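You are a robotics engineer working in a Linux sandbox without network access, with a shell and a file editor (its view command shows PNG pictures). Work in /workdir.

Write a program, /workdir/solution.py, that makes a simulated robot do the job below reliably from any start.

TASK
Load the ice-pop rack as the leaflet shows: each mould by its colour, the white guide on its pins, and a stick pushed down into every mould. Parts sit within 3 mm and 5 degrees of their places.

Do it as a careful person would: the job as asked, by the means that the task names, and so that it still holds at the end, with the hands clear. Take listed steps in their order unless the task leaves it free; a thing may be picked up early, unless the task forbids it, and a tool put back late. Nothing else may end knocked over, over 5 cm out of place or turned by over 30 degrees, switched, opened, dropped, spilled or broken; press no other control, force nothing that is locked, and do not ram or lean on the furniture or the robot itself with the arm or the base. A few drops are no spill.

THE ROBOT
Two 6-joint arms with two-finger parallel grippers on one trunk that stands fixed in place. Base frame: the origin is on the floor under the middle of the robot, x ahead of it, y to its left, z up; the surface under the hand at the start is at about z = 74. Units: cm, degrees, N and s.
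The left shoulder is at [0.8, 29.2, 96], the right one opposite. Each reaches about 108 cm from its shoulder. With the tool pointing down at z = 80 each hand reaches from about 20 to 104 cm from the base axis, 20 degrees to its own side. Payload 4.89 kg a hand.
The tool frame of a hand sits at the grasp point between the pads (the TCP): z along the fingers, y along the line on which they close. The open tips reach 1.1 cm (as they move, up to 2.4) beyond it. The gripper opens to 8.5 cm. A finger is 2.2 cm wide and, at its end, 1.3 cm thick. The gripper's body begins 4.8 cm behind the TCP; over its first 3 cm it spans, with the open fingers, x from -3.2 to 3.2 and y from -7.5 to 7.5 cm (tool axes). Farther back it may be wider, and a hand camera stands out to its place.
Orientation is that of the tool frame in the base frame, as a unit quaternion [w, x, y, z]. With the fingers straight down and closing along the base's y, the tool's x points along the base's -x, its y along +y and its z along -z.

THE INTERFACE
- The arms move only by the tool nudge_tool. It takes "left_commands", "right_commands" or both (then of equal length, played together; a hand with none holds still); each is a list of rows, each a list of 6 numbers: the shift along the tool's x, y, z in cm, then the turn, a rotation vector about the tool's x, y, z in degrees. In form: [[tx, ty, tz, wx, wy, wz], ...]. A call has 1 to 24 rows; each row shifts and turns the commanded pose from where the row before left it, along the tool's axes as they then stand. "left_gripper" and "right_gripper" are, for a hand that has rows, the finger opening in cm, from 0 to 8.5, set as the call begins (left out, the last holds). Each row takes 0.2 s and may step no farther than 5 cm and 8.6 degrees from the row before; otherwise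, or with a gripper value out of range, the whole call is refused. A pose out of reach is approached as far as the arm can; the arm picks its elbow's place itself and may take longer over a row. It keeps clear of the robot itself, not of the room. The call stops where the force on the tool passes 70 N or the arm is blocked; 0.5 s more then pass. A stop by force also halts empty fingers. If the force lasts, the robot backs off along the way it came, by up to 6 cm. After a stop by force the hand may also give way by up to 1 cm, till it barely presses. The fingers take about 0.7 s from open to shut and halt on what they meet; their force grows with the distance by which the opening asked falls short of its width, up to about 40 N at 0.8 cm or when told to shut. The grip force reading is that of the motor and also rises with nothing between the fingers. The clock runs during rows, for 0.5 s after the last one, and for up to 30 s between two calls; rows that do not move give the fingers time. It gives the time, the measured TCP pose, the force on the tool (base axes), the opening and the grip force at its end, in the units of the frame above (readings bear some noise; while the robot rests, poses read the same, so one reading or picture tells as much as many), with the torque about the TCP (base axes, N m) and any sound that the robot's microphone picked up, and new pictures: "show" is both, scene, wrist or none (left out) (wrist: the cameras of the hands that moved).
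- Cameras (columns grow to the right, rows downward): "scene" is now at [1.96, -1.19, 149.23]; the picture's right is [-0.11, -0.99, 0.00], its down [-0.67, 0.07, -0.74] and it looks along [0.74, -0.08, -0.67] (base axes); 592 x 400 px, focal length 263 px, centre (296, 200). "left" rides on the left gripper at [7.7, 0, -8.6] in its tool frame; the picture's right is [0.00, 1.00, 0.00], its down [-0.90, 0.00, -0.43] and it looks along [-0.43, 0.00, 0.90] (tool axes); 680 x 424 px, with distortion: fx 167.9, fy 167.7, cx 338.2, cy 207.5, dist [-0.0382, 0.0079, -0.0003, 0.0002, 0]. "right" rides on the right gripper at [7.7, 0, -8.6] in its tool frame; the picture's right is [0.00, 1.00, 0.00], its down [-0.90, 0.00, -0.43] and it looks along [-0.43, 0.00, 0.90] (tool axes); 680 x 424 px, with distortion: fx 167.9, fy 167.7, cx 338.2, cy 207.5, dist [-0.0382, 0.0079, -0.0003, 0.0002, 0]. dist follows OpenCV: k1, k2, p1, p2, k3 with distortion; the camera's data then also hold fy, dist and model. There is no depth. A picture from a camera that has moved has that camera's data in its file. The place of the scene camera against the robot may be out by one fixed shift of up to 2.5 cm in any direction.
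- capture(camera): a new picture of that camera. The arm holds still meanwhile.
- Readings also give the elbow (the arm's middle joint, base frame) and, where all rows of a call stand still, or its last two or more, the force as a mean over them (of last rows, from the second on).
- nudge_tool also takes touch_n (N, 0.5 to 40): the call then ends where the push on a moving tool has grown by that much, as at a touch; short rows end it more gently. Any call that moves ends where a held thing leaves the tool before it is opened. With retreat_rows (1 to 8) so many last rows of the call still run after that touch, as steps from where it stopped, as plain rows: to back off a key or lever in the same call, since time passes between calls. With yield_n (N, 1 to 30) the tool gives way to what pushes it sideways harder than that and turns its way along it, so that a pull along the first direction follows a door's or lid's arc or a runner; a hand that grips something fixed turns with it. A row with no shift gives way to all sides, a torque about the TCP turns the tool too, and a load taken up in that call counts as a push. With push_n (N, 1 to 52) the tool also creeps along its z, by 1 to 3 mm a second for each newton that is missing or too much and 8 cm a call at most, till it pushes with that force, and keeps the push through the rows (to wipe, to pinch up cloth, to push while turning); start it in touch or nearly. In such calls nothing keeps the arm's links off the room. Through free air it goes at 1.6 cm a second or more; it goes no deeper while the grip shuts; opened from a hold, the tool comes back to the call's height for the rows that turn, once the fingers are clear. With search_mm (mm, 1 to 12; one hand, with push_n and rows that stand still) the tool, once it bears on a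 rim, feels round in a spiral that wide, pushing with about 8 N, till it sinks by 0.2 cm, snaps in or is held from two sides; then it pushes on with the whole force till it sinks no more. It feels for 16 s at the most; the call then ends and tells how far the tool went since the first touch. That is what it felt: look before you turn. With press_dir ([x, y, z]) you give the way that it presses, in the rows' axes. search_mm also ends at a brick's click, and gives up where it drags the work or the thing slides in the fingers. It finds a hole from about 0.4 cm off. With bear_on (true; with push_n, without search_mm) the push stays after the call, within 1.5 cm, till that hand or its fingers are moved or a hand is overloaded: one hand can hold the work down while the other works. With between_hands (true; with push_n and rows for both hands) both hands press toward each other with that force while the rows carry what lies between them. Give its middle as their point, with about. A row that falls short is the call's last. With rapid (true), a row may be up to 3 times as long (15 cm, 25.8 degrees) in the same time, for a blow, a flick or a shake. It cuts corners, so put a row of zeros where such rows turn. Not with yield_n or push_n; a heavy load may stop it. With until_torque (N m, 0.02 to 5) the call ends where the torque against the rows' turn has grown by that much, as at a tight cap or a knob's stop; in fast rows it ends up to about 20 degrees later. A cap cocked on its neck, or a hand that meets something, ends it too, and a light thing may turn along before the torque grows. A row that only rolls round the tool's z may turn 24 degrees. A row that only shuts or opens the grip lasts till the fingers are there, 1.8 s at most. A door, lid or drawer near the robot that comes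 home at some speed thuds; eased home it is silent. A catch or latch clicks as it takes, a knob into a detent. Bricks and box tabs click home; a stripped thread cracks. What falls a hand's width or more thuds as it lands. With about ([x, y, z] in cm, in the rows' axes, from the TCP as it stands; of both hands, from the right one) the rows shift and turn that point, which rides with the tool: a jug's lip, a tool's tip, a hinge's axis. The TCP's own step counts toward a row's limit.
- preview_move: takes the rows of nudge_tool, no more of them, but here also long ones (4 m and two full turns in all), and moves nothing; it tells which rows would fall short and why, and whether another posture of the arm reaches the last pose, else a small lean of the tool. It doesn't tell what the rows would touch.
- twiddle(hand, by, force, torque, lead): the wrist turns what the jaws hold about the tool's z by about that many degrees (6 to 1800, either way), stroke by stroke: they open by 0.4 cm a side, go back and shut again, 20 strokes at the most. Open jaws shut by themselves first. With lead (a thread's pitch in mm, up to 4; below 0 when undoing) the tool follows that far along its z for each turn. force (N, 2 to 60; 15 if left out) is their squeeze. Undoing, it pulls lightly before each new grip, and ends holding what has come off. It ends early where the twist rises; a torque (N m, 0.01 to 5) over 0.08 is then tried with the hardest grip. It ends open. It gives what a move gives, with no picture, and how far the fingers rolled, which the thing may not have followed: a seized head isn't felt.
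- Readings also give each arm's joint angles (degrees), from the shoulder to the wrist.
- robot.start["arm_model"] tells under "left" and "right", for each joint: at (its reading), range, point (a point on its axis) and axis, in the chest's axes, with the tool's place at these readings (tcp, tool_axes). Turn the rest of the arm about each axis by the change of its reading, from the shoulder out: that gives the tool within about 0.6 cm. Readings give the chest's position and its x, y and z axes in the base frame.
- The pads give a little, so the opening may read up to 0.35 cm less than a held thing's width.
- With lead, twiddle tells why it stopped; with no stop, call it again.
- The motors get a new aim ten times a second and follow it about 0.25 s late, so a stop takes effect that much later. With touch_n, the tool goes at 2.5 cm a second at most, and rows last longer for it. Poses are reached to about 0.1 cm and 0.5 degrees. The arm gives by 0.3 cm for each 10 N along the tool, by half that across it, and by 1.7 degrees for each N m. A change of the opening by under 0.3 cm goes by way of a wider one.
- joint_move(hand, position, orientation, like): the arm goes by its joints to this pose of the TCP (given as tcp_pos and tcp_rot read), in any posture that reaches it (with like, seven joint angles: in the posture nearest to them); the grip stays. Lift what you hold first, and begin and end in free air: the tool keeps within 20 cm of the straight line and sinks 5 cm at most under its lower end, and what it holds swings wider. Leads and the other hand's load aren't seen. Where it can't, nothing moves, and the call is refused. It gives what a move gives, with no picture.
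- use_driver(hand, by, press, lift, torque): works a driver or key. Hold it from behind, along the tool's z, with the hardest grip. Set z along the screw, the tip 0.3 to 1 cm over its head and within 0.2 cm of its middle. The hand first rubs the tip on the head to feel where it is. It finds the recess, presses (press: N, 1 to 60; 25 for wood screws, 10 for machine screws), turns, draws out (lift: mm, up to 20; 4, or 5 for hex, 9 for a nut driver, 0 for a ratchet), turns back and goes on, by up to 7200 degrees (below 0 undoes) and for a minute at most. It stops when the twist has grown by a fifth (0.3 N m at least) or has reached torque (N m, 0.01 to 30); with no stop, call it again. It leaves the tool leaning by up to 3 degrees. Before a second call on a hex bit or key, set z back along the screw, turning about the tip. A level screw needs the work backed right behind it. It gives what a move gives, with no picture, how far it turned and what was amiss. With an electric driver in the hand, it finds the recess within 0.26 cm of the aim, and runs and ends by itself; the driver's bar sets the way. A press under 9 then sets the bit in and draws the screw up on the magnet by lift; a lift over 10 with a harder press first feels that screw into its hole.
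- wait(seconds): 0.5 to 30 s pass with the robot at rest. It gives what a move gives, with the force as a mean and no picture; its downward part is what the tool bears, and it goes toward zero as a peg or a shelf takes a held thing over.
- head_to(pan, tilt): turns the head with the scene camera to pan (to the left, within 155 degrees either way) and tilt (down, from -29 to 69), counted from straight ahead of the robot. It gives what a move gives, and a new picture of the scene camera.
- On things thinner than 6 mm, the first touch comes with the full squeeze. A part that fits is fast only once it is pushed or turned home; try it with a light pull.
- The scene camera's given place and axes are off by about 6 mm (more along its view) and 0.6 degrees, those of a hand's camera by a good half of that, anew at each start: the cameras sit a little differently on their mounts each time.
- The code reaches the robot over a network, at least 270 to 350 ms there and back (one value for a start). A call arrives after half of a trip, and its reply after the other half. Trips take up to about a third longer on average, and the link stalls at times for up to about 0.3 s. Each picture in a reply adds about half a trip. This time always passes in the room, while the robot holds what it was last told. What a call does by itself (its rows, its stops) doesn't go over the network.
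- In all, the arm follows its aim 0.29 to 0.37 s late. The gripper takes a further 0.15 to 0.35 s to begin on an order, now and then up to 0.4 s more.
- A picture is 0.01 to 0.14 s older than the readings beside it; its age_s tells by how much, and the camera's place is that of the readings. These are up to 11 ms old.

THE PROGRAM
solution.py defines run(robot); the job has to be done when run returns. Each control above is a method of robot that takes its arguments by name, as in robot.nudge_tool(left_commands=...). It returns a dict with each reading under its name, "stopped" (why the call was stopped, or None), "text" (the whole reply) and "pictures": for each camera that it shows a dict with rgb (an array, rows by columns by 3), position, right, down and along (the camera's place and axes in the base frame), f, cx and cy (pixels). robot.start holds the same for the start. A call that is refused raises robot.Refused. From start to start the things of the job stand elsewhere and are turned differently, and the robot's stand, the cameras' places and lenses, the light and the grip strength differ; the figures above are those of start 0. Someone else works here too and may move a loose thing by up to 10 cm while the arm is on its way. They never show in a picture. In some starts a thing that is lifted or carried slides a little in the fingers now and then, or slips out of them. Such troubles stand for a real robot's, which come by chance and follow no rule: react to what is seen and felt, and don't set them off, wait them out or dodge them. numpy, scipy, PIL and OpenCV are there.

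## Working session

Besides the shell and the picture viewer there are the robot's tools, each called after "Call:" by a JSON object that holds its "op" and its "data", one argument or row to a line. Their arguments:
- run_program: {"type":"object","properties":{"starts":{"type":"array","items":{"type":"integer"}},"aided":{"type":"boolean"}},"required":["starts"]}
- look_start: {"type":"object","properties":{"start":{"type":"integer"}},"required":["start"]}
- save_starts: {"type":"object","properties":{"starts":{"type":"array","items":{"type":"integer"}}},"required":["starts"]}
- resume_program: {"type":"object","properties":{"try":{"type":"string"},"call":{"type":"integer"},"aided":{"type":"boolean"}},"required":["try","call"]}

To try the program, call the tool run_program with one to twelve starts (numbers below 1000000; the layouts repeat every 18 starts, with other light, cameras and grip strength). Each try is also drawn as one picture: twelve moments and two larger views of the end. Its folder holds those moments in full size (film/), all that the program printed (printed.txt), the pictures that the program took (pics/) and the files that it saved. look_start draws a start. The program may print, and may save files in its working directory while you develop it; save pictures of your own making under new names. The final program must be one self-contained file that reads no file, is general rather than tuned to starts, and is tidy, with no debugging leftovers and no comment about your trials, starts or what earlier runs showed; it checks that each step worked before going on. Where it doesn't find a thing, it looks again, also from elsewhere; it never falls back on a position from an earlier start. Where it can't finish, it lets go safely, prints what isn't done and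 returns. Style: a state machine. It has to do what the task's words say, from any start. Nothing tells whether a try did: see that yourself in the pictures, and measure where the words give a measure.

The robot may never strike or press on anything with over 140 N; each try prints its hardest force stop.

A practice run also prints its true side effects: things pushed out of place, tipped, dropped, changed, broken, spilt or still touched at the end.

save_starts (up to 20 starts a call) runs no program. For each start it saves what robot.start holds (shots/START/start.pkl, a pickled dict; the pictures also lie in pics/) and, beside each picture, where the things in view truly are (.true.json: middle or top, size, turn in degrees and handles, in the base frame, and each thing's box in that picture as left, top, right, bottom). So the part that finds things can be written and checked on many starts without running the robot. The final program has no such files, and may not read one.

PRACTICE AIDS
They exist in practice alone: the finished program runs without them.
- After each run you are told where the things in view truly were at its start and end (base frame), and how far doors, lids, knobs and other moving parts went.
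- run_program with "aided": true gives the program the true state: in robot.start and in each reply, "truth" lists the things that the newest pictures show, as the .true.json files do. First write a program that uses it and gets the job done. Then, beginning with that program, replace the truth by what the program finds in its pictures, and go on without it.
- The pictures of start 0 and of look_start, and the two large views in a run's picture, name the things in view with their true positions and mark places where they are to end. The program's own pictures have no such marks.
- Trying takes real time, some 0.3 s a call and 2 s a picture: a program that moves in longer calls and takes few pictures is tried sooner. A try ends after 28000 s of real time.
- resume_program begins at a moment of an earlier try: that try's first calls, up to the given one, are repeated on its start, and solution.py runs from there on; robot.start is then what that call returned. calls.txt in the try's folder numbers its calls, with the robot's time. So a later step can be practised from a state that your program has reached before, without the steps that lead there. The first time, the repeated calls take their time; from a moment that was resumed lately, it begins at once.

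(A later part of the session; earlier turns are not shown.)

```bash
cd /workdir && wc -l src/* && cat src/60_job.py
```

```text
  199 src/10_geometry.py
   94 src/20_arm.py
   97 src/30_view.py
  287 src/32_edges.py
   43 src/34_table.py
  139 src/35_fallen.py
   26 src/35_sticks.py
  258 src/36_world.py
  355 src/40_plan.py
   87 src/50_rig.py
   57 src/52_body.py
  311 src/60_job.py
 1953 total


# ------------------------------------------------------------------------------- the job

OVERVIEWS = [(hand, Pose((x, y, 104), tool_axes(0, 0))) for hand, y in (("left", 20), ("right", -20)) for x in (64, 86)]
SIDE_VIEWS = [(hand, Pose((x, y, 100), tool_axes(0, tilt)))
              for hand, y in (("right", -32), ("right", 0), ("left", 6), ("left", 34)) for x, tilt in ((72, 0), (90, 20))]
ROUND_ABOUT = (70, 0, -70)
TRIAL_OFFSETS = [(0, 0), (0, 0), (0.3, 0), (-0.3, 0), (0, 0.25), (0, -0.25), (0.6, 0), (-0.6, 0), (0, 0.5), (0, -0.5)]
MOST_SETBACKS = 30
GIVE = 0.015              # cm that the arm gives for each N across the tool


class State(Enum):
    SURVEY = "survey"
    CHOOSE = "choose"
    APPROACH = "approach"
    GRASP = "grasp"
    CARRY = "carry"
    INSERT = "insert"
    RELEASE = "release"
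    TURN_BACK = "turn_back"
    LET_GO = "let_go"
    SEARCH = "search"
    INSPECT = "inspect"
    LEAVE = "leave"
    DONE = "done"


class Job:
    """The state machine: each state is a method that returns the next state."""

    def __init__(self, robot):
        self.world = World()
        self.body = Body(robot, self.world)
        self.rig, self.planner = self.body.rig, self.body.planner
        self.transfer = None
        self.setbacks = 0
        self.sought = set()

    def run(self):
        state = State.SURVEY
        while state is not State.DONE:
            state = getattr(self, state.value)()

    def setback(self, trouble, state):
        print(trouble)
        self.setbacks += 1
        return state if self.setbacks < MOST_SETBACKS else State.LEAVE

    # ---- shorthands for the transfer in hand

    @property
    def thing(self):
        return self.transfer.thing

    @property
    def hand(self):
        return self.transfer.grasp.hand

    @property
    def how(self):
        return HANDLING[self.thing.kind]

    def loaded(self):
        return self.transfer is not None and bool(self.body.load(self.hand))

    def holding(self):
        return self.rig.grips(self.hand, self.transfer.grasp.width)

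    def withdraw(self, up=UP, **options):
        return self.rig.rise(self.hand, self.transfer.grasp.carry, up, **options)

    def foot_height(self):
        return (self.rig.pose(self.hand) @ self.thing.local).p[2] - TABLE_Z

    def in_place(self, tool, slack, least=0.5):
        """Whether the newest picture shows the thing where that pose of the tool grips it; else draw back."""
        thing, grasp = self.thing, self.transfer.grasp
        there = self.world.track(thing, self.body.view(self.hand), least)
        if there is not False and math.dist(grasp.on(thing.pose).p, tool.p) < slack:
            return True
        self.withdraw(grasp.way(thing.pose))
        if there is False:
            self.world.forget(thing.root)
        return False

    def lost(self):
        self.thing.put(self.rig.pose(self.hand) @ self.thing.local)
        self.world.forget(self.thing)
        self.withdraw()
        return self.setback(f"The {self.thing.name} left the fingers.", State.CHOOSE)

    # ---- the states

    def survey(self):
        """Find all parts, the cameras' mounts, the colours and the free parts of the table."""
        world, body = self.world, self.body
        views = body.views_from(OVERVIEWS)
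        if not world.find_missing(views):
            views += body.views_from(SIDE_VIEWS)
            world.find_missing(views)
        world.table = Table(views, world.things())
        if world.rack.pose is not None:
            views += body.views_of(world.rack.pose(TOP["rack"] * UP), ["right"], ROUND_ABOUT)
        for thing in (world.guide, world.holder):
            views += body.views_of(thing.pose.p, ["right"], distance=28) if thing.pose else []
        if world.moulds:
            middle = np.mean([mould.pose(TOP["mould"] * UP) for mould in world.moulds], 0)
            views += body.views_of(middle, ["left"], ROUND_ABOUT, distance=21)
        world.calibrate(views, list(body.cameras.values()))
        if not world.find_missing(views):
            self.setbacks += MOST_SETBACKS // 4
            return self.setback("Not all parts were found.", State.SURVEY)
        world.read_colours(views)
        world.table = Table(views, world.things())
        return State.CHOOSE

    def choose(self):
        """Plan the next transfer, in the leaflet's order."""
        steps = self.world.steps_left()
        if self.world.missing.keys() - self.sought:
            return State.SEARCH
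        if self.world.rack.pose is None:
            return State.LEAVE
        if self.loaded():
            return State.CARRY
        if not steps:
            return State.INSPECT
        early = self.planner.early_transfer() if steps[0][0].kind == "mould" else None
        self.transfer = early or self.planner.next_transfer([thing for thing in steps[0] if thing.pose])
        if self.transfer:
            return State.APPROACH
        for thing in steps[0]:
            self.world.forget(thing.root)
        self.sought.clear()
        self.setbacks += MOST_SETBACKS // 2
        return self.setback(f"No way was found to move the {steps[0][0].name}.", State.CHOOSE)

    def approach(self):
        """Bring the open hand over the thing and down, looking each time whether it is still there."""
        thing, grasp = self.thing, self.transfer.grasp
        planned = thing.pose
        if not self.body.travel(self.hand, grasp.over(planned), grasp.opening, look=True):
            self.planner.blame(self.transfer)
            return self.setback(f"The hand didn't get to the {thing.name}.", State.CHOOSE)
        for height in (self.how.look, None):
            if not self.in_place(grasp.on(planned), 1.0):
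                return self.setback(f"The {thing.name} isn't where it was.", State.CHOOSE)
            if height:
                tool = grasp.on(thing.pose).shifted(height * grasp.way(thing.pose))
                self.rig.move(self.hand, tool, step=3.0, rest=2, look=True)
        return State.GRASP

    def grasp(self):
        """Close on the thing and lift it."""
        thing, grasp, hand = self.thing, self.transfer.grasp, self.hand
        tool, up, origin = grasp.on(thing.pose), grasp.way(thing.pose), (thing.local, thing.carrier)
        self.rig.move(hand, tool.shifted((self.how.look - 1.0) * up))
        if self.rig.sink(hand, np.linspace(0, self.how.look - 1.0, 11)[1:], 4.0, up):
            self.rig.move(hand, tool, rest=2, look=True)
            if not self.in_place(tool, 0.5, least=0.3):
                return self.setback(f"The {thing.name} isn't where it was.", State.CHOOSE)
            miss = self.rig.pose(hand).inverse()(tool.p)
            self.rig.set_fingers(hand, 0.0)
            if self.holding():
                thing.local, thing.carrier = grasp.tool.inverse().shifted(miss * [1, 0, 1]), self.body.grippers[hand]
                if self.lift(tool.p[2] + 1.2, up) and self.lift(grasp.carry, up):
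                    return State.CARRY
                if not self.holding():
                    return self.lost()
                self.rig.move(hand, tool, step=1.0, touch=4.0)
                thing.local, thing.carrier = origin
            self.rig.set_fingers(hand, grasp.opening)
        self.withdraw(up)
        self.planner.blame(self.transfer)
        self.world.forget(thing)
        return self.setback(f"The {thing.name} wasn't gripped.", State.CHOOSE)

    def lift(self, height, up):
        """Lift the thing; False where it stays behind or something else comes along with it."""
        self.rig.rise(self.hand, height, up, rest=5)
        return self.holding() and -self.rig.force(self.hand)[2] < self.how.weight + 1.2

    def carry(self):
        """Bring the thing near its goal, and measure both."""
        arrived = self.body.travel(self.hand, self.planner.lookout(self.transfer), look=True)
        if not self.holding():
            return self.lost()
        if not arrived:
            return self.setback(f"The {self.thing.name} didn't get to its goal.", State.TURN_BACK)
        return self.take_sight() or State.INSERT

    def take_sight(self):
        """Measure the thing in the fingers and what it goes into; gives the next state where that has gone."""
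        view, grasp, target = self.body.view(self.hand), self.transfer.grasp, self.transfer.goal.carrier
        if self.thing.kind != "stick":
            self.world.track_held(self.thing, view, grasp)
        elif target is self.world.rack:
            self.world.track_tip(self.thing, view, grasp)
        if target and self.world.track(target, view) is False:
            self.withdraw()
            self.world.forget(target)
            return self.setback(f"The {target.name} isn't where it was.", State.CHOOSE)
        return None

    def insert(self):
        """Lower the thing till it stands at its goal; where it meets something sooner, draw back and try anew."""
        thing, hand, transfer = self.thing, self.hand, self.transfer
        hover, thin = transfer.entry + self.how.hover, thing.kind == "stick"
        self.rig.move(hand, transfer.tool_for(self.how.carry), step=3.0)
        self.rig.move(hand, transfer.tool_for(hover), step=2.0, rest=2, look=True)
        trouble = self.lost() if not self.holding() else None if thin else self.take_sight()
        if trouble:
            return trouble
        self.rig.move(hand, transfer.tool_for(hover - 0.4, TRIAL_OFFSETS[transfer.tries]), rest=2)
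        self.lower()
        if not self.holding():
            return self.lost()
        height = self.foot_height()
        if height < transfer.seat + (2.2 if thin else 0.5):
            return State.RELEASE
        print(f"The {thing.name} stopped {height - transfer.seat:.1f} cm above its place.")
        if thin and 0.3 < abs(height - transfer.entry) < 2.0:
            thing.local = thing.local @ Pose((transfer.entry - height) * UP)
        self.withdraw()
        transfer.tries += 1
        if transfer.tries < len(TRIAL_OFFSETS):
            return State.CARRY
        return self.setback(f"The {thing.name} didn't go into its place.", State.TURN_BACK)

    def lower(self):
        """Down till the thing bears on something, slowly where it enters and where it arrives."""
        seat, entry = self.transfer.seat, self.transfer.entry
        heights = [self.foot_height()]
        while heights[-1] > seat - 0.5:
            slow = entry - 1.2 < heights[-1] < entry + 1.0 or heights[-1] < seat + 1.1
            heights.append(heights[-1] - (0.15 if slow else 0.45))
        unloaded = self.rig.force(self.hand)
        for _ in range(6):
            depths = self.foot_height() - np.array(heights)
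            self.rig.sink(self.hand, depths[depths > 0.05], self.how.touch)
            if not self.holding() or self.press(unloaded) or self.foot_height() < seat - 0.9:
                return

    def press(self, unloaded):
        """A few small steps down that give way to sideways pushes; True where the thing bears."""
        push = np.zeros(3)
        for _ in range(4):
            self.rig.move(self.hand, self.rig.aim[self.hand].shifted(GIVE * push * [1, 1, 0] - 0.15 * UP), rest=3)
            push = self.rig.force(self.hand) - unloaded
            if push[2] > min(max(self.how.touch, 1.5 * math.hypot(*push[:2])), 3 * self.how.touch):
                return True
        return False

    def release(self):
        """Let go, draw back and see whether the thing stands where it should.

        A thing that wasn't felt to be home counts as loose, and so is put in once more.
        """
        thing, goal = self.thing, self.transfer.goal
        home = self.foot_height() < self.transfer.seat + 0.5
        self.rig.set_fingers(self.hand, self.transfer.grasp.opening)
        thing.put(goal.pose, goal.carrier if home else None)
        self.withdraw(rest=2, look=True)
        if self.world.stands(thing, self.body.view(self.hand)) is False:
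            self.world.forget(thing)
            return self.setback(f"The {thing.name} doesn't stand where it was put.", State.CHOOSE)
        return State.CHOOSE if home else self.setback(f"The {thing.name} may not be home.", State.CHOOSE)

    def turn_back(self):
        """Choose a place to set the thing down, so that it can be taken another way."""
        self.planner.blame(self.transfer)
        back = self.planner.way_back(self.transfer) if self.transfer.goal.carrier is self.world.rack else None
        self.transfer = back or self.transfer
        return State.CARRY if back else State.LET_GO

    def let_go(self):
        """Lower the thing onto whatever is under it and open the fingers."""
        self.rig.sink(self.hand, np.arange(0.4, self.foot_height() + 0.8, 0.4), self.how.touch)
        self.rig.set_fingers(self.hand, self.transfer.grasp.opening)
        return self.lost()

    def search(self):
        """Look for a thing that has been moved or lost."""
        thing = next(thing for thing in self.world.missing if thing not in self.sought)
        middle = self.world.missing[thing].p * [1, 1, 0] + (TABLE_Z + 4) * UP
        views = self.body.views_round(middle, 13, 27, 30 * self.setbacks)
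        if views and thing.kind != "stick" and self.world.find(thing, views, middle, (14, 14)):
            del self.world.missing[thing]
            return State.CHOOSE
        self.sought.add(thing)
        return self.setback(f"The {thing.name} wasn't found again.", State.CHOOSE)

    def inspect(self):
        self.body.views_round(self.world.rack.pose(GUIDE_SEAT * UP), 14, 22)
        return State.LEAVE

    def leave(self):
        """Take the hands away and tell what isn't done."""
        if self.loaded():
            return State.LET_GO
        for hand in HANDS:
            self.body.park(hand)
        left = [thing.name for step in self.world.steps_left() for thing in step]
        print("Not in the rack: " + ", ".join(left) if left else "The rack is loaded.")
        return State.DONE


def run(robot):
    Job(robot).run()
```

```bash
cd /workdir && cat src/36_world.py
```

```text
# ----------------------------------------------------------------------------- the world

WORK_MIDDLE, WORK_RADIUS = (82.0, -10.0), (34.0, 56.0)
SURE = 0.6                # the share of a thing's edges that has to be found
PLAIN = {"mould": 0.9, "stick": 0.62}      # how plainly a thing has to show where it lies
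LEAST_SOUGHT = 16         # a view with fewer edge points of a thing tells nothing of it


def mean_hue(views, points, boxes):
    """The hue at some points; washed-out pictures count for little."""
    total = np.zeros(3)
    for view in views:
        colours = view.colours(view.project(points))
        chroma = colours - colours.min(1, keepdims=True)
        weight = view.sees(points, boxes) * view.sharpness(points) * np.where(colours.max(1) < 250, 1, 0.05)
        total += (weight * hsv(colours)[1] ** 2) @ chroma
    return float(hsv(255 * unit(total)[None])[0][0])


class World:
    """Where the things are, kept up to date from pictures."""

    def __init__(self):
        self.rack, self.guide, self.holder, self.tray = (Thing(k) for k in ("rack", "guide", "holder", "tray"))
        self.moulds = []
        self.sticks = [Thing("stick", upright(x, y, HOLDER_FLOOR, 90), self.holder) for x, y in HOLDER_PLACES]
        self.table = None
        self.missing = {}
        self.columns, self.hues = {}, {}

    def things(self, without=()):
        return [thing for thing in [self.rack, self.guide, self.holder, self.tray] + self.moulds + self.sticks
                if thing.root.local is not None and thing not in without]

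    def boxes(self, without=(), extra=()):
        return Boxes([box for thing in self.things(without) for box in thing.boxes()] + list(extra))

    def fit_of(self, thing, pose, slack, rise=0.0, models=EDGES):
        """A fit of a thing that stands on the table or in the tray."""
        edges = models["guide"].at(self.guide.local) if thing is self.guide.carrier else models[thing.kind]
        riders = [other for other in [self.guide] + self.moulds + self.sticks if other.carrier is thing]
        extra = [box for rider in riders for box in rider.boxes(pose @ rider.local)]
        return Fit(edges, pose, (slack, slack, rise, 0, 0, 10 * slack), self.boxes([thing] + riders, extra))

    def confirm(self, thing, pose, views):
        """The pose refined and the share of its edges that the views show, each view by itself."""
        fits = [self.fit_of(thing, pose, 2.0, rise=0.4) for _ in views]
        for fit, view in zip(fits, views):
            adjust([fit], [view], 2.0 if thing.kind in BLOCKS else 0.8)
        fits = [fit for fit in fits if fit.sought >= LEAST_SOUGHT]
        if not fits:
            return pose, 0.0
        best = max(fits, key=lambda fit: fit.support ** 2 * fit.sought)
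        found = best.pose.raised(pose.p[2] - best.pose.p[2])
        return found, np.average([fit.support for fit in fits], weights=[fit.sought ** 2 for fit in fits])

    def find(self, thing, views, middle=WORK_MIDDLE, radius=WORK_RADIUS):
        """Look for a thing that stands upright, round a point; True where it was found."""
        if thing.kind == "stick":
            return self._find_in_slot(thing, views)
        others = [other.pose.p for other in self.things([thing]) if other.kind == thing.kind]
        kind, foot = ("guide", GUIDE_SEAT) if thing is self.guide.carrier else (thing.kind, 0.0)
        poses = [pose.raised(-foot) for pose in candidates(kind, views, middle, radius, TABLE_Z + foot, 3 + len(others))]
        return self._accept_upright(thing, [p for p in poses if all(math.dist(p.p, q) > 2 for q in others)], views)

    def _accept_upright(self, thing, poses, views):
        for pose, support in sorted((self.confirm(thing, self._grounded(thing, pose), views) for pose in poses),
                                    key=lambda found: -found[1]):
            if support > SURE and self._has_flavour(thing, pose, views):
                last = self.missing.get(thing, pose)
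                thing.put(min(both_ways(pose), key=lambda way: abs(wrap(way.yaw - last.yaw))))
                return True
        return False

    def _grounded(self, thing, pose):
        """The pose stood upright under its top, on the table or, a mould, in the rack or the tray there."""
        floors = [(self.rack, MOULD_SEAT), (self.tray, TRAY_FLOOR)] if thing.kind == "mould" else []
        top = pose(SIZE[thing.kind][2] * UP)
        floor = max((height for other, height in floors if other.pose
                     and (np.abs(other.pose.inverse()(top)[:2]) < np.array(SIZE[other.kind][:2]) / 2).all()), default=0)
        return upright(*top[:2], TABLE_Z + floor, pose.yaw)

    def clues(self, thing, views, without=()):
        others = self.things([thing, *without])
        alike = [t for t in others if t.name == thing.name or (thing.flavour == "mamey" and t is self.holder)]
        plain = [t for t in others if t in (self.guide, self.holder, self.tray)]
        boxes = [Boxes([Box(box.pose, box.half + grow) for t in things for box in t.boxes()])
                 for things, grow in ((others, 0), (alike, 0.3), (plain, 0))]
        return [Clue(view, thing.kind, self.hues.get(thing.flavour), *boxes) for view in views]

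    def guess(self, thing, views, middle, radius):
        """The likeliest pose, round a point, of a thing that may have fallen."""
        return locate(thing.kind, self.clues(thing, views), middle, radius)

    def accept(self, thing, pose, views):
        """Take a guessed pose where the views bear it out; True if so."""
        if thing is self.guide:
            fit = Fit(EDGES["guide"], pose, (1, 1, 1, 5, 5, 5), self.boxes([thing]))
            adjust([fit], views, 1.0)
            thing.put(fit.pose if fit.support > 0.45 else None)
        elif pose.lean < 6 and pose.p[2] < TABLE_Z + 1.5 and thing.kind == "mould":
            self._accept_upright(thing, [pose], views)
        elif pose.lean > 12 or thing.kind == "mould":
            shows, sights = plainness(thing.kind, self.clues(thing, views), pose)
            thing.put(pose if shows > PLAIN[thing.kind] and sights > 2.8 else None)
        return thing.pose is not None

    def _find_in_slot(self, stick, views):
        """Look for a stick in the free slots. One in the rack counts as loose, since it hasn't been pushed down."""
        carriers = [carrier for carrier in (self.holder, self.guide.carrier) if carrier and carrier.pose]
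        clues = self.clues(stick, views)
        found = [(*plainness("stick", clues, seat.pose), seat) for carrier in carriers for seat in self.seats(stick, carrier)]
        shows, _, seat = max((each for each in found if each[1] > 1), key=lambda each: each[0], default=(0, 0, None))
        if shows > 0.4:
            stick.put(seat.pose, self.holder if seat.carrier is self.holder else None)
        return shows > 0.4

    def sticks_not_seen(self, views):
        """The sticks that the views don't show where they should be."""
        clues = self.clues(self.sticks[0], views, self.sticks)
        return [stick for stick in self.sticks if plainness("stick", clues, stick.pose)[0] < 0.3]

    def _has_flavour(self, thing, pose, views):
        if not thing.flavour:
            return True
        hue = self._hue_of(thing, pose, views)
        return min(self.hues, key=lambda flavour: abs(self.hues[flavour] - hue)) == thing.flavour

    def _hue_of(self, mould, pose, views):
        return mean_hue(views, pose(oval((3.6, 1.5), TOP["mould"], ANY, 16).points), self.boxes([mould]))

    def find_missing(self, views):
        """Look all over for what hasn't been found yet; True where nothing is missing."""
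        for thing in (self.rack, self.guide, self.holder):
            if thing.pose is None:
                self.find(thing, views)
        if len(self.moulds) < len(PLACES):
            for pose in candidates("mould", views, WORK_MIDDLE, WORK_RADIUS, TABLE_Z + TRAY_FLOOR / 2, 14):
                if len(self.moulds) < len(PLACES) and all(np.linalg.norm(pose.p - m.pose.p) > 2 for m in self.moulds):
                    pose, support = self.confirm(Thing("mould"), pose, views)
                    self.moulds += [Thing("mould", pose)] if support > SURE else []
        if self.tray.pose is None:
            self.find(self.tray, views)
        return len(self.moulds) == len(PLACES) and all(t.pose is not None for t in (self.rack, self.guide, self.holder))

    def calibrate(self, views, cameras):
        """Fit the cameras' mounts and all things together; forget what that doesn't bear out."""
        things = [thing for thing in self.things() if thing.carrier is None]
        for reach in (1.0, 0.7):
            fits = [self.fit_of(t, t.pose, 1.0, rise=0.3 * (t.kind == "mould")) for t in things]
            adjust(fits, views, reach, cameras)
            for thing, fit in zip(things, fits):
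                thing.put(fit.pose)
        for thing, fit in zip(things, fits):
            thing.put(fit.pose if fit.support > 0.45 else None)
        self.moulds = [mould for mould in self.moulds if mould.pose is not None]

    def read_colours(self, views):
        """Tell the moulds' and the labels' flavours by the order of their hues."""
        hues = {mould: self._hue_of(mould, mould.pose, views) for mould in self.moulds}
        for rank, mould in enumerate(sorted(hues, key=hues.get)):
            mould.flavour = FLAVOURS_BY_HUE[rank // len(ROWS)]
        self.hues = {f: np.mean([hues[m] for m in hues if m.flavour == f]) for f in FLAVOURS_BY_HUE}
        labels = {x: self.rack.pose(oblong((3.6, 1.1), TOP["rack"], ANY, (6, 2), [(x, -LABEL_Y), (x, LABEL_Y)]).points)
                  for x in COLUMNS}
        boxes = self.boxes([self.rack])
        self.columns = dict(zip(FLAVOURS_BY_HUE, sorted(COLUMNS, key=lambda x: mean_hue(views, labels[x], boxes))))

    def forget(self, thing):
        self.missing[thing] = thing.pose or self.missing[thing]
        thing.put(None)

    def track(self, thing, view, least=0.5):
        """Refit a thing, or what carries it; None where the view can't tell, else whether it is there."""
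        thing = thing.root
        if thing.kind in PLAIN and thing.pose.lean > 1:
            shows, sights = plainness(thing.kind, self.clues(thing, [view]), thing.pose)
            return shows > 0 if sights > 0.4 else None
        if thing.kind not in EDGES:
            return None
        fit = self.fit_of(thing, thing.pose, 0.5, models=CLOSE_EDGES)
        adjust([fit], [view], 0.6)
        if fit.sought < max(LEAST_SOUGHT, len(fit.edges.points) / 4):
            return None
        there = fit.support > least and self._has_flavour(thing, fit.pose, [view])
        if there:
            thing.put(fit.pose)
        return there

    def track_held(self, thing, view, grasp):
        """Refit a mould or the guide between the pads, where it may slide and swing."""
        across = np.abs(grasp.tool.R[:, 1]) > 0.7
        spread, pivot = np.r_[np.where(across, 0.1, 0.5), np.where(across, 4.0, 0.7)], grasp.grip * UP

        def best(pose, shifts, turns):
            fits = [Fit(HELD_EDGES[thing.kind], pose.varied(np.r_[shift, angles], pivot), spread, pivot=pivot)
                    for shift in shifts for angles in turns]
            for each in fits:
                adjust([each], [view], 0.3, rounds=3)
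            return max(fits, key=lambda each: each.support * each.sought ** 0.3)

        still = [np.zeros(3)]
        slides = [a * np.cross(across, UP) - b * UP for a in np.linspace(-0.8, 0.8, 5) for b in np.linspace(-0.8, 2.4, 9)]
        swings = [a * across for a in range(-21, 22, 3)] + [a * UP for a in range(-8, 9, 2)]
        fit = other = best(thing.pose, still, still)
        for shifts, turns in ((slides, still), (still, swings), (slides, still)):
            if other.support < 0.88:
                other = best(thing.pose if other.support < 0.4 else other.pose, shifts, turns)
                fit = other if other.support > fit.support + 0.06 else fit
        if fit.support > 0.55:
            thing.put(fit.pose, thing.carrier)
        return fit.support > 0.55

    def track_tip(self, stick, view, grasp):
        """Refit a stick between the pads by its tip: a shift across the pads, a swing along them."""
        pose, across = stick.pose, np.abs(grasp.tool.R[:, 1]).round()
        offset = tip_offset(view, pose, across)
        if offset is not None:
            offset, sight_line = pose.R.T @ offset, pose.inverse()(view.eye.p)
            shift = offset - sight_line * offset[2] / sight_line[2]
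            swing = np.degrees(np.cross(shift * (1 - across), UP)) / grasp.grip
            stick.put(pose.varied(np.r_[shift * across, swing], grasp.grip * UP), stick.carrier)
        return offset is not None

    def stands(self, thing, view):
        """Whether a thing that was just put down is upright in its place; None where the view can't tell."""
        if thing.kind == "stick":
            return None
        fit = Fit(CLOSE_EDGES[thing.kind], thing.pose, (0.5, 0.5, 0.5, 2, 2, 3), self.boxes([thing]))
        adjust([fit], [view], 0.6)
        if fit.sought < LEAST_SOUGHT:
            return None
        return bool(fit.support > 0.5 and (np.abs(fit.change[:3]) < (0.7, 0.7, 1.2)).all())

    # ---- the job

    def seats(self, thing, carrier):
        """The free places for a thing in the rack or the holder, the farthest first."""
        if thing is self.guide:
            return [Thing("place", upright(0, 0, GUIDE_SEAT, 0), carrier)]
        height, kin = (MOULD_SEAT, self.moulds) if thing.kind == "mould" else (STICK_SEAT, self.sticks)
        places, height = (HOLDER_PLACES, HOLDER_FLOOR) if carrier is self.holder else (PLACES, height)
        taken = [other.local.p for other in kin if other.carrier is carrier]
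        seats = [Thing("place", upright(x, y, height, 90), carrier) for x, y in places
                 if all(np.linalg.norm(p[:2] - (x, y)) > 2 for p in taken)
                 and (thing.kind == "stick" or x == self.columns[thing.flavour])]
        loose = Boxes([box for other in self.things([thing]) if other.kind in PLAIN and other.carrier is None
                       for box in other.boxes()])
        seats = [seat for seat in seats if loose.distance(block(seat.pose, np.add(SIZE[thing.kind], 4 * UP)).balls()[:, :3]).min()
                 > SIZE[thing.kind][1] / 2 + 0.2]
        return sorted(seats, key=lambda seat: (-seat.local.p[1] * carrier.pose.R[0, 1], seat.pose.p[1]))

    def steps_left(self):
        """The leaflet's steps, each with the things that aren't in the rack yet."""
        steps = [[m for m in self.moulds if m.flavour in step] for step in LEAFLET_STEPS] + [[self.guide], self.sticks]
        steps = [[thing for thing in step if thing.carrier is not self.rack] for step in steps]
        return [step for step in steps if step]
```

```bash
cd /workdir && cat src/40_plan.py
```

```text
# ------------------------------------------------------------------------------ planning

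LOOK_HEIGHT = 19.0        # the least of an empty hand that looks round
STRANGER_HEIGHT = 19.0    # assumed for whatever stands on the table and is not of this job
RELAY_COST = 4.0          # of setting a thing down on the way, to take it anew
BLAME_COST = 2.5          # of a grasp like one that has failed on the same thing
BARE_X = 6.3              # where the guide is bare, between its handle and its outer slots


@dataclass
class Hold:
    """A family of grasps: one for each hand, side, tilt and twist."""
    grip: float           # the point between the pads, above the thing's foot
    back: float           # the tool's origin behind that point
    cost: float = 0.0
    tilts: tuple = tuple(range(-55, 56, 5))
    twists: tuple = (0,)
    low: bool = False     # for a thing that lies; back then tells how far the pads' lowest corner stays above its middle


@dataclass
class Handling:
    """How a kind of thing is held and carried."""
    holds: tuple
    play: float           # the open fingers' room
    sideways: float       # the cost of closing along the longer side
    look: float           # the hand's height over its grip for the last look
    carry: float          # the foot's height above the table
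    hover: float          # the foot's height over its entry for the last look
    touch: float          # N
    weight: float         # N


FAR_TILTS = tuple(side * tilt for side in (-1, 1) for tilt in np.arange(30, 51, 2.5))
LOW_TILTS = tuple(side * tilt for side in (-1, 1) for tilt in range(45, 86, 5))
HANDLING = {
    "mould": Handling((Hold(9.1, 0.5), Hold(8.4, -0.8, 0.0, LOW_TILTS, low=True), Hold(6.8, -0.8, 1.5, LOW_TILTS, low=True)),
                      play=1.3, sideways=4, look=6.0, carry=13.4, hover=1.2, touch=4.0, weight=1.0),
    "guide": Handling((Hold(2.4, 1.1, twists=(0, -8, 8, -16, 16)), Hold(2.6, 1.6, 1.5, FAR_TILTS, range(-24, 25, 8))),
                      play=2.0, sideways=-3, look=7.0, carry=13.4, hover=1.2, touch=5.0, weight=2.0),
    "stick": Handling((Hold(10.4, 1.6), Hold(10.4, 0.3, 0.0, LOW_TILTS, low=True), Hold(8.9, 0.3, 1.5, LOW_TILTS, low=True)),
                      play=1.3, sideways=5, look=5.5, carry=16.8, hover=2.2, touch=3.0, weight=0.0),
}
ENTRIES = {("mould", "rack"): SIZE["rack"][2], ("guide", "rack"): PIN_TOP,
           ("stick", "rack"): GUIDE_SEAT + SIZE["guide"][2], ("stick", "holder"): SIZE["holder"][2]}


@dataclass
class Grasp:
    """A hold on a thing: tool is the tool's pose in the thing's frame, carry its height on the way."""
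    hand: str
    tool: Pose
    grip: float
    width: float
    opening: float
    carry: float
    low: bool
    cost: float

    def on(self, pose):
        return pose @ self.tool

    def way(self, pose):
        """The way in and out: along a thing that may stand in a hole, else upward between the pads."""
        way, across = pose.R[:, 2] if pose.lean < STANDING else UP, self.on(pose).R[:, 1]
        return unit(way - across * (way @ across))

    def over(self, pose):
        tool, way = self.on(pose), self.way(pose)
        return tool.shifted(way * max(self.carry - tool.p[2], 2) / max(way[2], 0.5))

    def resembles(self, other):
        return self.hand == other.hand and np.linalg.norm(rotvec_of(self.tool.R.T @ other.tool.R)) < 12


@dataclass
class Transfer:
    """A thing's way to a place in the rack, in the holder or on the table; it slides the last bit if let go short."""
    thing: Thing
    grasp: Grasp
    goal: Thing
    cost: float
    short: float = 0.0
    tries: int = 0

    def tool_for(self, height, offset=(0, 0)):
        """The tool's pose that has the held thing upright over its goal, its foot at that height."""
        return self.goal.pose @ Pose((*offset, height - self.seat + self.short)) @ self.thing.local.inverse()

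    @property
    def seat(self):
        """The height of the thing's foot above the table where it is let go."""
        return self.goal.pose.p[2] - TABLE_Z + self.short

    @property
    def entry(self):
        """The height at which the foot meets something if it is off its aim."""
        return ENTRIES[self.thing.kind, self.goal.carrier.kind] if self.goal.carrier else self.seat


@functools.cache
def grasps_of(kind):
    """Every way to hold a thing with the pads on two of its sides."""
    size, how, grasps = HANDLE if kind == "guide" else SIZE[kind], HANDLING[kind], []
    for hold in how.holds:
        for hand, yaw, tilt, twist in itertools.product(HANDS, (0, 90, 180, 270), hold.tilts, hold.twists):
            lengthwise = yaw % 180 != 0
            width, axes = size[0] if lengthwise else size[1], tool_axes(yaw + twist, tilt)
            if hold.low:
                inward = unit(axes[:, 2] * [1, 1, 0])
                corner = axes @ (np.sign(axes[:, 0] @ inward) * FINGER_WIDTH / 2, 0, finger_reach(width))
                offset, cost = corner + hold.back * inward, ((abs(tilt) - 50) / 15) ** 2
            else:
                offset, cost = hold.back * axes[:, 2], (tilt / 20) ** 2 + 0.03 * abs(tilt) + abs(twist) / 6
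                cost += lengthwise * how.sideways - min(how.sideways, 0)
            tool, cost = Pose(hold.grip * UP - offset, axes), cost + hold.cost + 0.04 * max(0, -tilt)
            if lengthwise or not (twist or (hold.low and kind == "stick")):
                carry = TABLE_Z + how.carry + tool.p[2]
                grasps.append(Grasp(hand, tool, hold.grip, width, width + how.play, carry, hold.low, cost))
    return grasps


class Space:
    """The room as the arms have to know it."""

    def __init__(self, arms, table, boxes):
        self.arms, self.table, self.boxes = arms, table, boxes

    def gaps(self, balls):
        """The least distances of the balls from known things, the wall and strange things."""
        centres, radii = balls[:, :3], balls[:, 3]
        heights = centres[:, 2] - radii - TABLE_Z
        low = heights < STRANGER_HEIGHT + 3
        known = wall = strange = np.inf
        if low.any():
            known = min((self.boxes.distance(centres[low]) - radii[low]).min(), heights.min())
        if self.table:
            wall = (centres[:, 1] - radii).min() - self.table.wall
        if self.table and low.any():
            beside = self.table.from_strangers(centres[low]) - radii[low]
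            strange = np.maximum(beside, heights[low] - STRANGER_HEIGHT).min()
        return known, wall, strange

    def check(self, hand, pose, opening, least=0.1):
        """The cost of a hand's pose and its joint angles; the cost is infinite where it can't be."""
        solution = self.arms[hand].solve(pose)
        if solution is None:
            return np.inf, None
        angles, links = solution
        balls = hand_balls(opening)
        known, wall, strange = self.gaps(np.c_[pose(balls[:, :3]), balls[:, 3]])
        arm_known, arm_wall, arm_strange = self.gaps(links)
        known, wall, strange = min(known, arm_known - 0.3), min(wall, arm_wall), min(strange, arm_strange)
        if known < least or wall < 0.5:
            return np.inf, angles
        cost = 3 * max(0, 0.7 - known) + 2 * max(0, 2.0 - wall) + 2 * max(0, 1.5 - strange)
        cramped = max(0, 26 - angles[2]) / 5 + max(0, abs(angles[4] - 90) - 55) / 4 + max(0, abs(angles[5]) - 150) / 20
        return cost + cramped, angles

    def visit_cost(self, grasp, pose):
        """The cost of coming down with that grasp to a thing at that pose."""
        tool, over = grasp.on(pose), grasp.over(pose)
        if self.arms[grasp.hand].solve(over) is None:
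            return np.inf
        cost, low = self.check(grasp.hand, tool, grasp.opening)
        if not np.isfinite(cost):
            return cost
        cost = max(cost, self.check(grasp.hand, tool, grasp.width)[0])
        extra, high = self.check(grasp.hand, over, grasp.opening)
        return np.inf if abs(high[5] - low[5]) > 90 else cost + extra / 2

    def picks(self, kind, pose, limit=np.inf, blamed=()):
        """The grasps that can take a thing from its pose, with their costs, the cheapest first."""
        picks = [(g.cost + self.visit_cost(g, pose) + BLAME_COST * sum(map(g.resembles, blamed)), g)
                 for g in grasps_of(kind) if g.cost < limit and (pose.lean > 25 or not g.low)]
        return sorted((pick for pick in picks if pick[0] < limit), key=lambda pick: pick[0])

    def best_transfer(self, thing, picks, goals, limit=np.inf):
        """The cheapest of the picks that can also set the thing down at a goal, best the first."""
        best = None
        for (cost, grasp), (rank, goal) in itertools.product(picks, enumerate(goals)):
            shorts = (0, 2, 4) if grasp.low and thing.kind == "stick" else (0,)
            for local, short in itertools.product(both_ways(goal.local), shorts) if cost + 1.5 * rank < limit else ():
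                place = replace(goal, local=local)
                total = cost + 1.5 * rank + short + abs(grasp.on(place.pose).yaw) / 180
                total += self.visit_cost(grasp, place.pose.raised(short))
                if total < limit:
                    best, limit = Transfer(thing, grasp, place, total, short), total
        return best

    def free_spots(self, kind, count):
        """Places on the bare table with room for a thing, well apart, the handiest first."""
        points = Grid((50, -60), (106, 40), 2.0).points(TABLE_Z).reshape(-1, 3)
        spots, yaw = [], 0 if kind == "mould" else 90
        outline = oblong(SIZE[kind], 1, ANY, (9, 5), span=1).at(upright(0, 0, 0, yaw)).points
        for point in points[np.argsort(np.linalg.norm(points[:, :2] - (75, -10), axis=1))]:
            rim = np.vstack([outline + point, point + UP])
            if (len(spots) < count and all(np.linalg.norm(point - spot.pose.p) > 5 for spot in spots)
                    and self.table.from_edges(rim).min() > 2.5 and self.table.from_strangers(rim).min() > 3
                    and self.boxes.distance(rim).min() > 2.0):
                spots.append(Thing("place", upright(*point, yaw)))
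        return spots

    def best_relay(self, thing, picks, stops, later, goals, limit=np.inf):
        """The first leg of the cheapest way over one of the stops; later is the space of the second."""
        best = None
        for stop in stops:
            first = self.best_transfer(thing, picks, [stop], limit - RELAY_COST)
            left = limit - RELAY_COST - first.cost if first else 0
            second = later.best_transfer(thing, later.picks(thing.kind, stop.pose, left), goals, left)
            if second:
                limit = first.cost + second.cost + RELAY_COST
                best = replace(first, cost=limit)
        return best

    def vantage(self, target, hands=HANDS, yaw=0, distance=22):
        """The hand and pose from which a hand camera sees the target best, or None."""
        best, lowest = None, np.inf
        for hand, swing, tilt, slant, extra in itertools.product(
                hands, (0, -20, 20, -40, 40), (0, 15, 30, 45), (5, -10, 22), (0, 6, 14)):
            cost = abs(swing) / 15 + tilt / 15 + abs(slant - 5) / 15 + extra / 4
            axes = tool_axes(yaw + swing, tilt)
            pose = Pose(target - axes @ (CAMERA_AT + (distance + extra) * turn([0, -slant, 0])[:, 2]), axes)
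            if cost < lowest and pose.p[2] > TABLE_Z + LOOK_HEIGHT:
                cost += self.check(hand, pose, FULL_OPENING, least=1.5)[0]
                if cost < lowest:
                    best, lowest = (hand, pose), cost
        return best

    def route(self, hand, start, end, balls):
        """Poses that lead the hand, with its balls, from start to end through free air, or None."""
        base = self.arms[hand].base
        routes = [[start, end]]
        for inward, lift in ((0, 4), (8, 0), (0, 8), (8, 5), (18, 3), (28, 8)):
            shift = [lift * UP + inward * unit((base - p.p) * [1, 1, 0]) for p in (start, end)]
            away = np.array([0, inward / 2 if hand == "right" else 0, 0])
            routes.append([start, start.shifted(shift[0] + away), end.shifted(shift[1] + away), end])
        best, lowest = None, np.inf
        for rank, corners in enumerate(routes):
            for rounds in (0, -1, 1):
                poses = []
                for k, (a, b) in enumerate(zip(corners, corners[1:])):
                    poses += glide(a, b, rounds=rounds if k == len(corners) // 2 - 1 else 0)
                cost = rank + self._route_cost(hand, [start] + poses, balls)
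                if cost < lowest:
                    best, lowest = poses, cost
                if np.isfinite(cost):
                    break
            if lowest <= rank + 1:
                break
        return best

    def _route_cost(self, hand, poses, balls):
        poses = poses[:1] + [p for a, b in zip(poses, poses[1:]) for p in (between(a, b, 0.5), b)]
        solutions = [self.arms[hand].solve(p, least_bend=9) for p in poses]
        if any(s is None for s in solutions[1:]):
            return np.inf
        if np.abs(np.diff([s[0][5] for s in solutions if s is not None])).max(initial=0) > 90:
            return np.inf
        gaps = np.array([self.gaps(np.vstack([np.c_[p(balls[:, :3]), balls[:, 3]], s[1]]))
                         for p, s in zip(poses, solutions) if s is not None])
        allowed = np.minimum(np.minimum(gaps[0], gaps[-1]) - 0.2, (0.9, 1.5, 1.5))
        short = np.maximum(allowed - gaps.min(0), 0)
        return np.inf if short[:2].any() else 3 * short[2]


def between(start, end, share, rounds=0):
    """A pose on the way. The turn is split into one about the vertical and the rest, so that
    an upright load stays upright."""
    swing = wrap(end.yaw - start.yaw) + 360 * rounds
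    rest = rotvec_of((turn_z(swing) @ start.R).T @ end.R)
    return Pose(start.p + share * (end.p - start.p), turn_z(share * swing) @ start.R @ turn(share * rest))


def glide(start, end, step=4.6, rounds=0):
    """Poses, one for each row, from start to end with a soft start and stop."""
    angle = 100 * np.linalg.norm(rotvec_of(start.R.T @ between(start, end, 0.01, rounds).R))
    work = max(np.linalg.norm(end.p - start.p) / step, angle / 7.4)
    weights = np.ones(math.ceil(work + 1) if work > 0.5 else 1)
    weights[[0, -1]] = 0.5
    return [between(start, end, share, rounds) for share in np.cumsum(weights) / weights.sum()]


class Planner:
    """Chooses what to move next, and how."""

    def __init__(self, world, arms):
        self.world, self.arms = world, arms
        self.blamed = collections.defaultdict(list)

    def space(self, without=(), extra=()):
        return Space(self.arms, self.world.table, self.world.boxes(without, extra))

    def blame(self, transfer):
        self.blamed[transfer.thing].append(transfer.grasp)

    def stops(self, thing):
        """Where a thing can be set down on its way."""
        if thing.kind == "stick":
            return self.world.seats(thing, self.world.holder)
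        spots = self.space([thing]).free_spots(thing.kind, 24)
        turns = (0, 45, 90, 135) if thing.pose.lean > STANDING else (0,)
        return [replace(spot, local=spot.local @ upright(0, 0, 0, yaw)) for spot in spots for yaw in turns]

    def choose_top(self, stick):
        """Of a stick that lies, take the end for its top by which it is best taken."""
        ends = [stick.pose, stick.pose @ Pose(SIZE["stick"][2] * UP, turn([180, 0, 0]))]
        ways = []
        for end in ends:
            stick.put(end)
            ways.append(self.next_transfer([stick]))
        stick.put(ends[np.argmin([way.cost if way else np.inf for way in ways])])

    def next_transfer(self, things):
        """The best way on for one of the things, or None."""
        best, rack = None, self.world.rack
        for thing in things:
            space, limit = self.space([thing]), best.cost if best else np.inf
            picks = space.picks(thing.kind, thing.pose, limit, self.blamed[thing])
            best = space.best_transfer(thing, picks, self.world.seats(thing, rack), limit) or best
            if best and best.cost < 1:
                break
        for thing in things:
            if best is None or (best.cost > RELAY_COST + 2 and thing.kind != "stick"):
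                space, limit = self.space([thing]), best.cost if best else np.inf
                picks = space.picks(thing.kind, thing.pose, limit, self.blamed[thing])
                best = space.best_relay(thing, picks, self.stops(thing), space, self.world.seats(thing, rack), limit) or best
        return best

    def early_transfer(self):
        """Where the loaded rack would bar the arm from the guide, a move of it to a better spot."""
        world, guide = self.world, self.world.guide
        loaded = [block(world.rack.pose @ upright(x, y, MOULD_SEAT, 90), SIZE["mould"]) for x, y in PLACES]
        later, now = self.space([guide] + world.moulds, loaded), self.space([guide])
        if later.picks("guide", guide.pose):
            return None
        picks = now.picks("guide", guide.pose, blamed=self.blamed[guide])
        return now.best_relay(guide, picks, self.stops(guide), later, world.seats(guide, world.rack))

    def way_back(self, transfer):
        """A way to set down a thing that is held, or None."""
        thing = transfer.thing
        return self.space([thing]).best_transfer(thing, [(0, transfer.grasp)], self.stops(thing))

    def lookout(self, transfer):
        """Where a thing is carried to: over its goal or, a stick, to where it has bare white behind its tip."""
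        thing, grasp, rack = transfer.thing, transfer.grasp, self.world.rack
        tool = transfer.tool_for(HANDLING[thing.kind].carry)
        if thing.kind != "stick" or transfer.goal.carrier is not rack:
            return tool
        eye, tip, space = tool(CAMERA_AT), tool(thing.local.p), self.space([thing])
        behind = eye + (tip - eye) * (eye[2] - TABLE_Z - transfer.entry) / (eye[2] - tip[2])
        poses = [tool.shifted(rack.pose((x, 0, transfer.entry)) - behind) for x in (-BARE_X, BARE_X)]
        return min(poses, key=lambda pose: space.check(grasp.hand, pose, grasp.width)[0] + math.dist(pose.p, tool.p) / 5)
```

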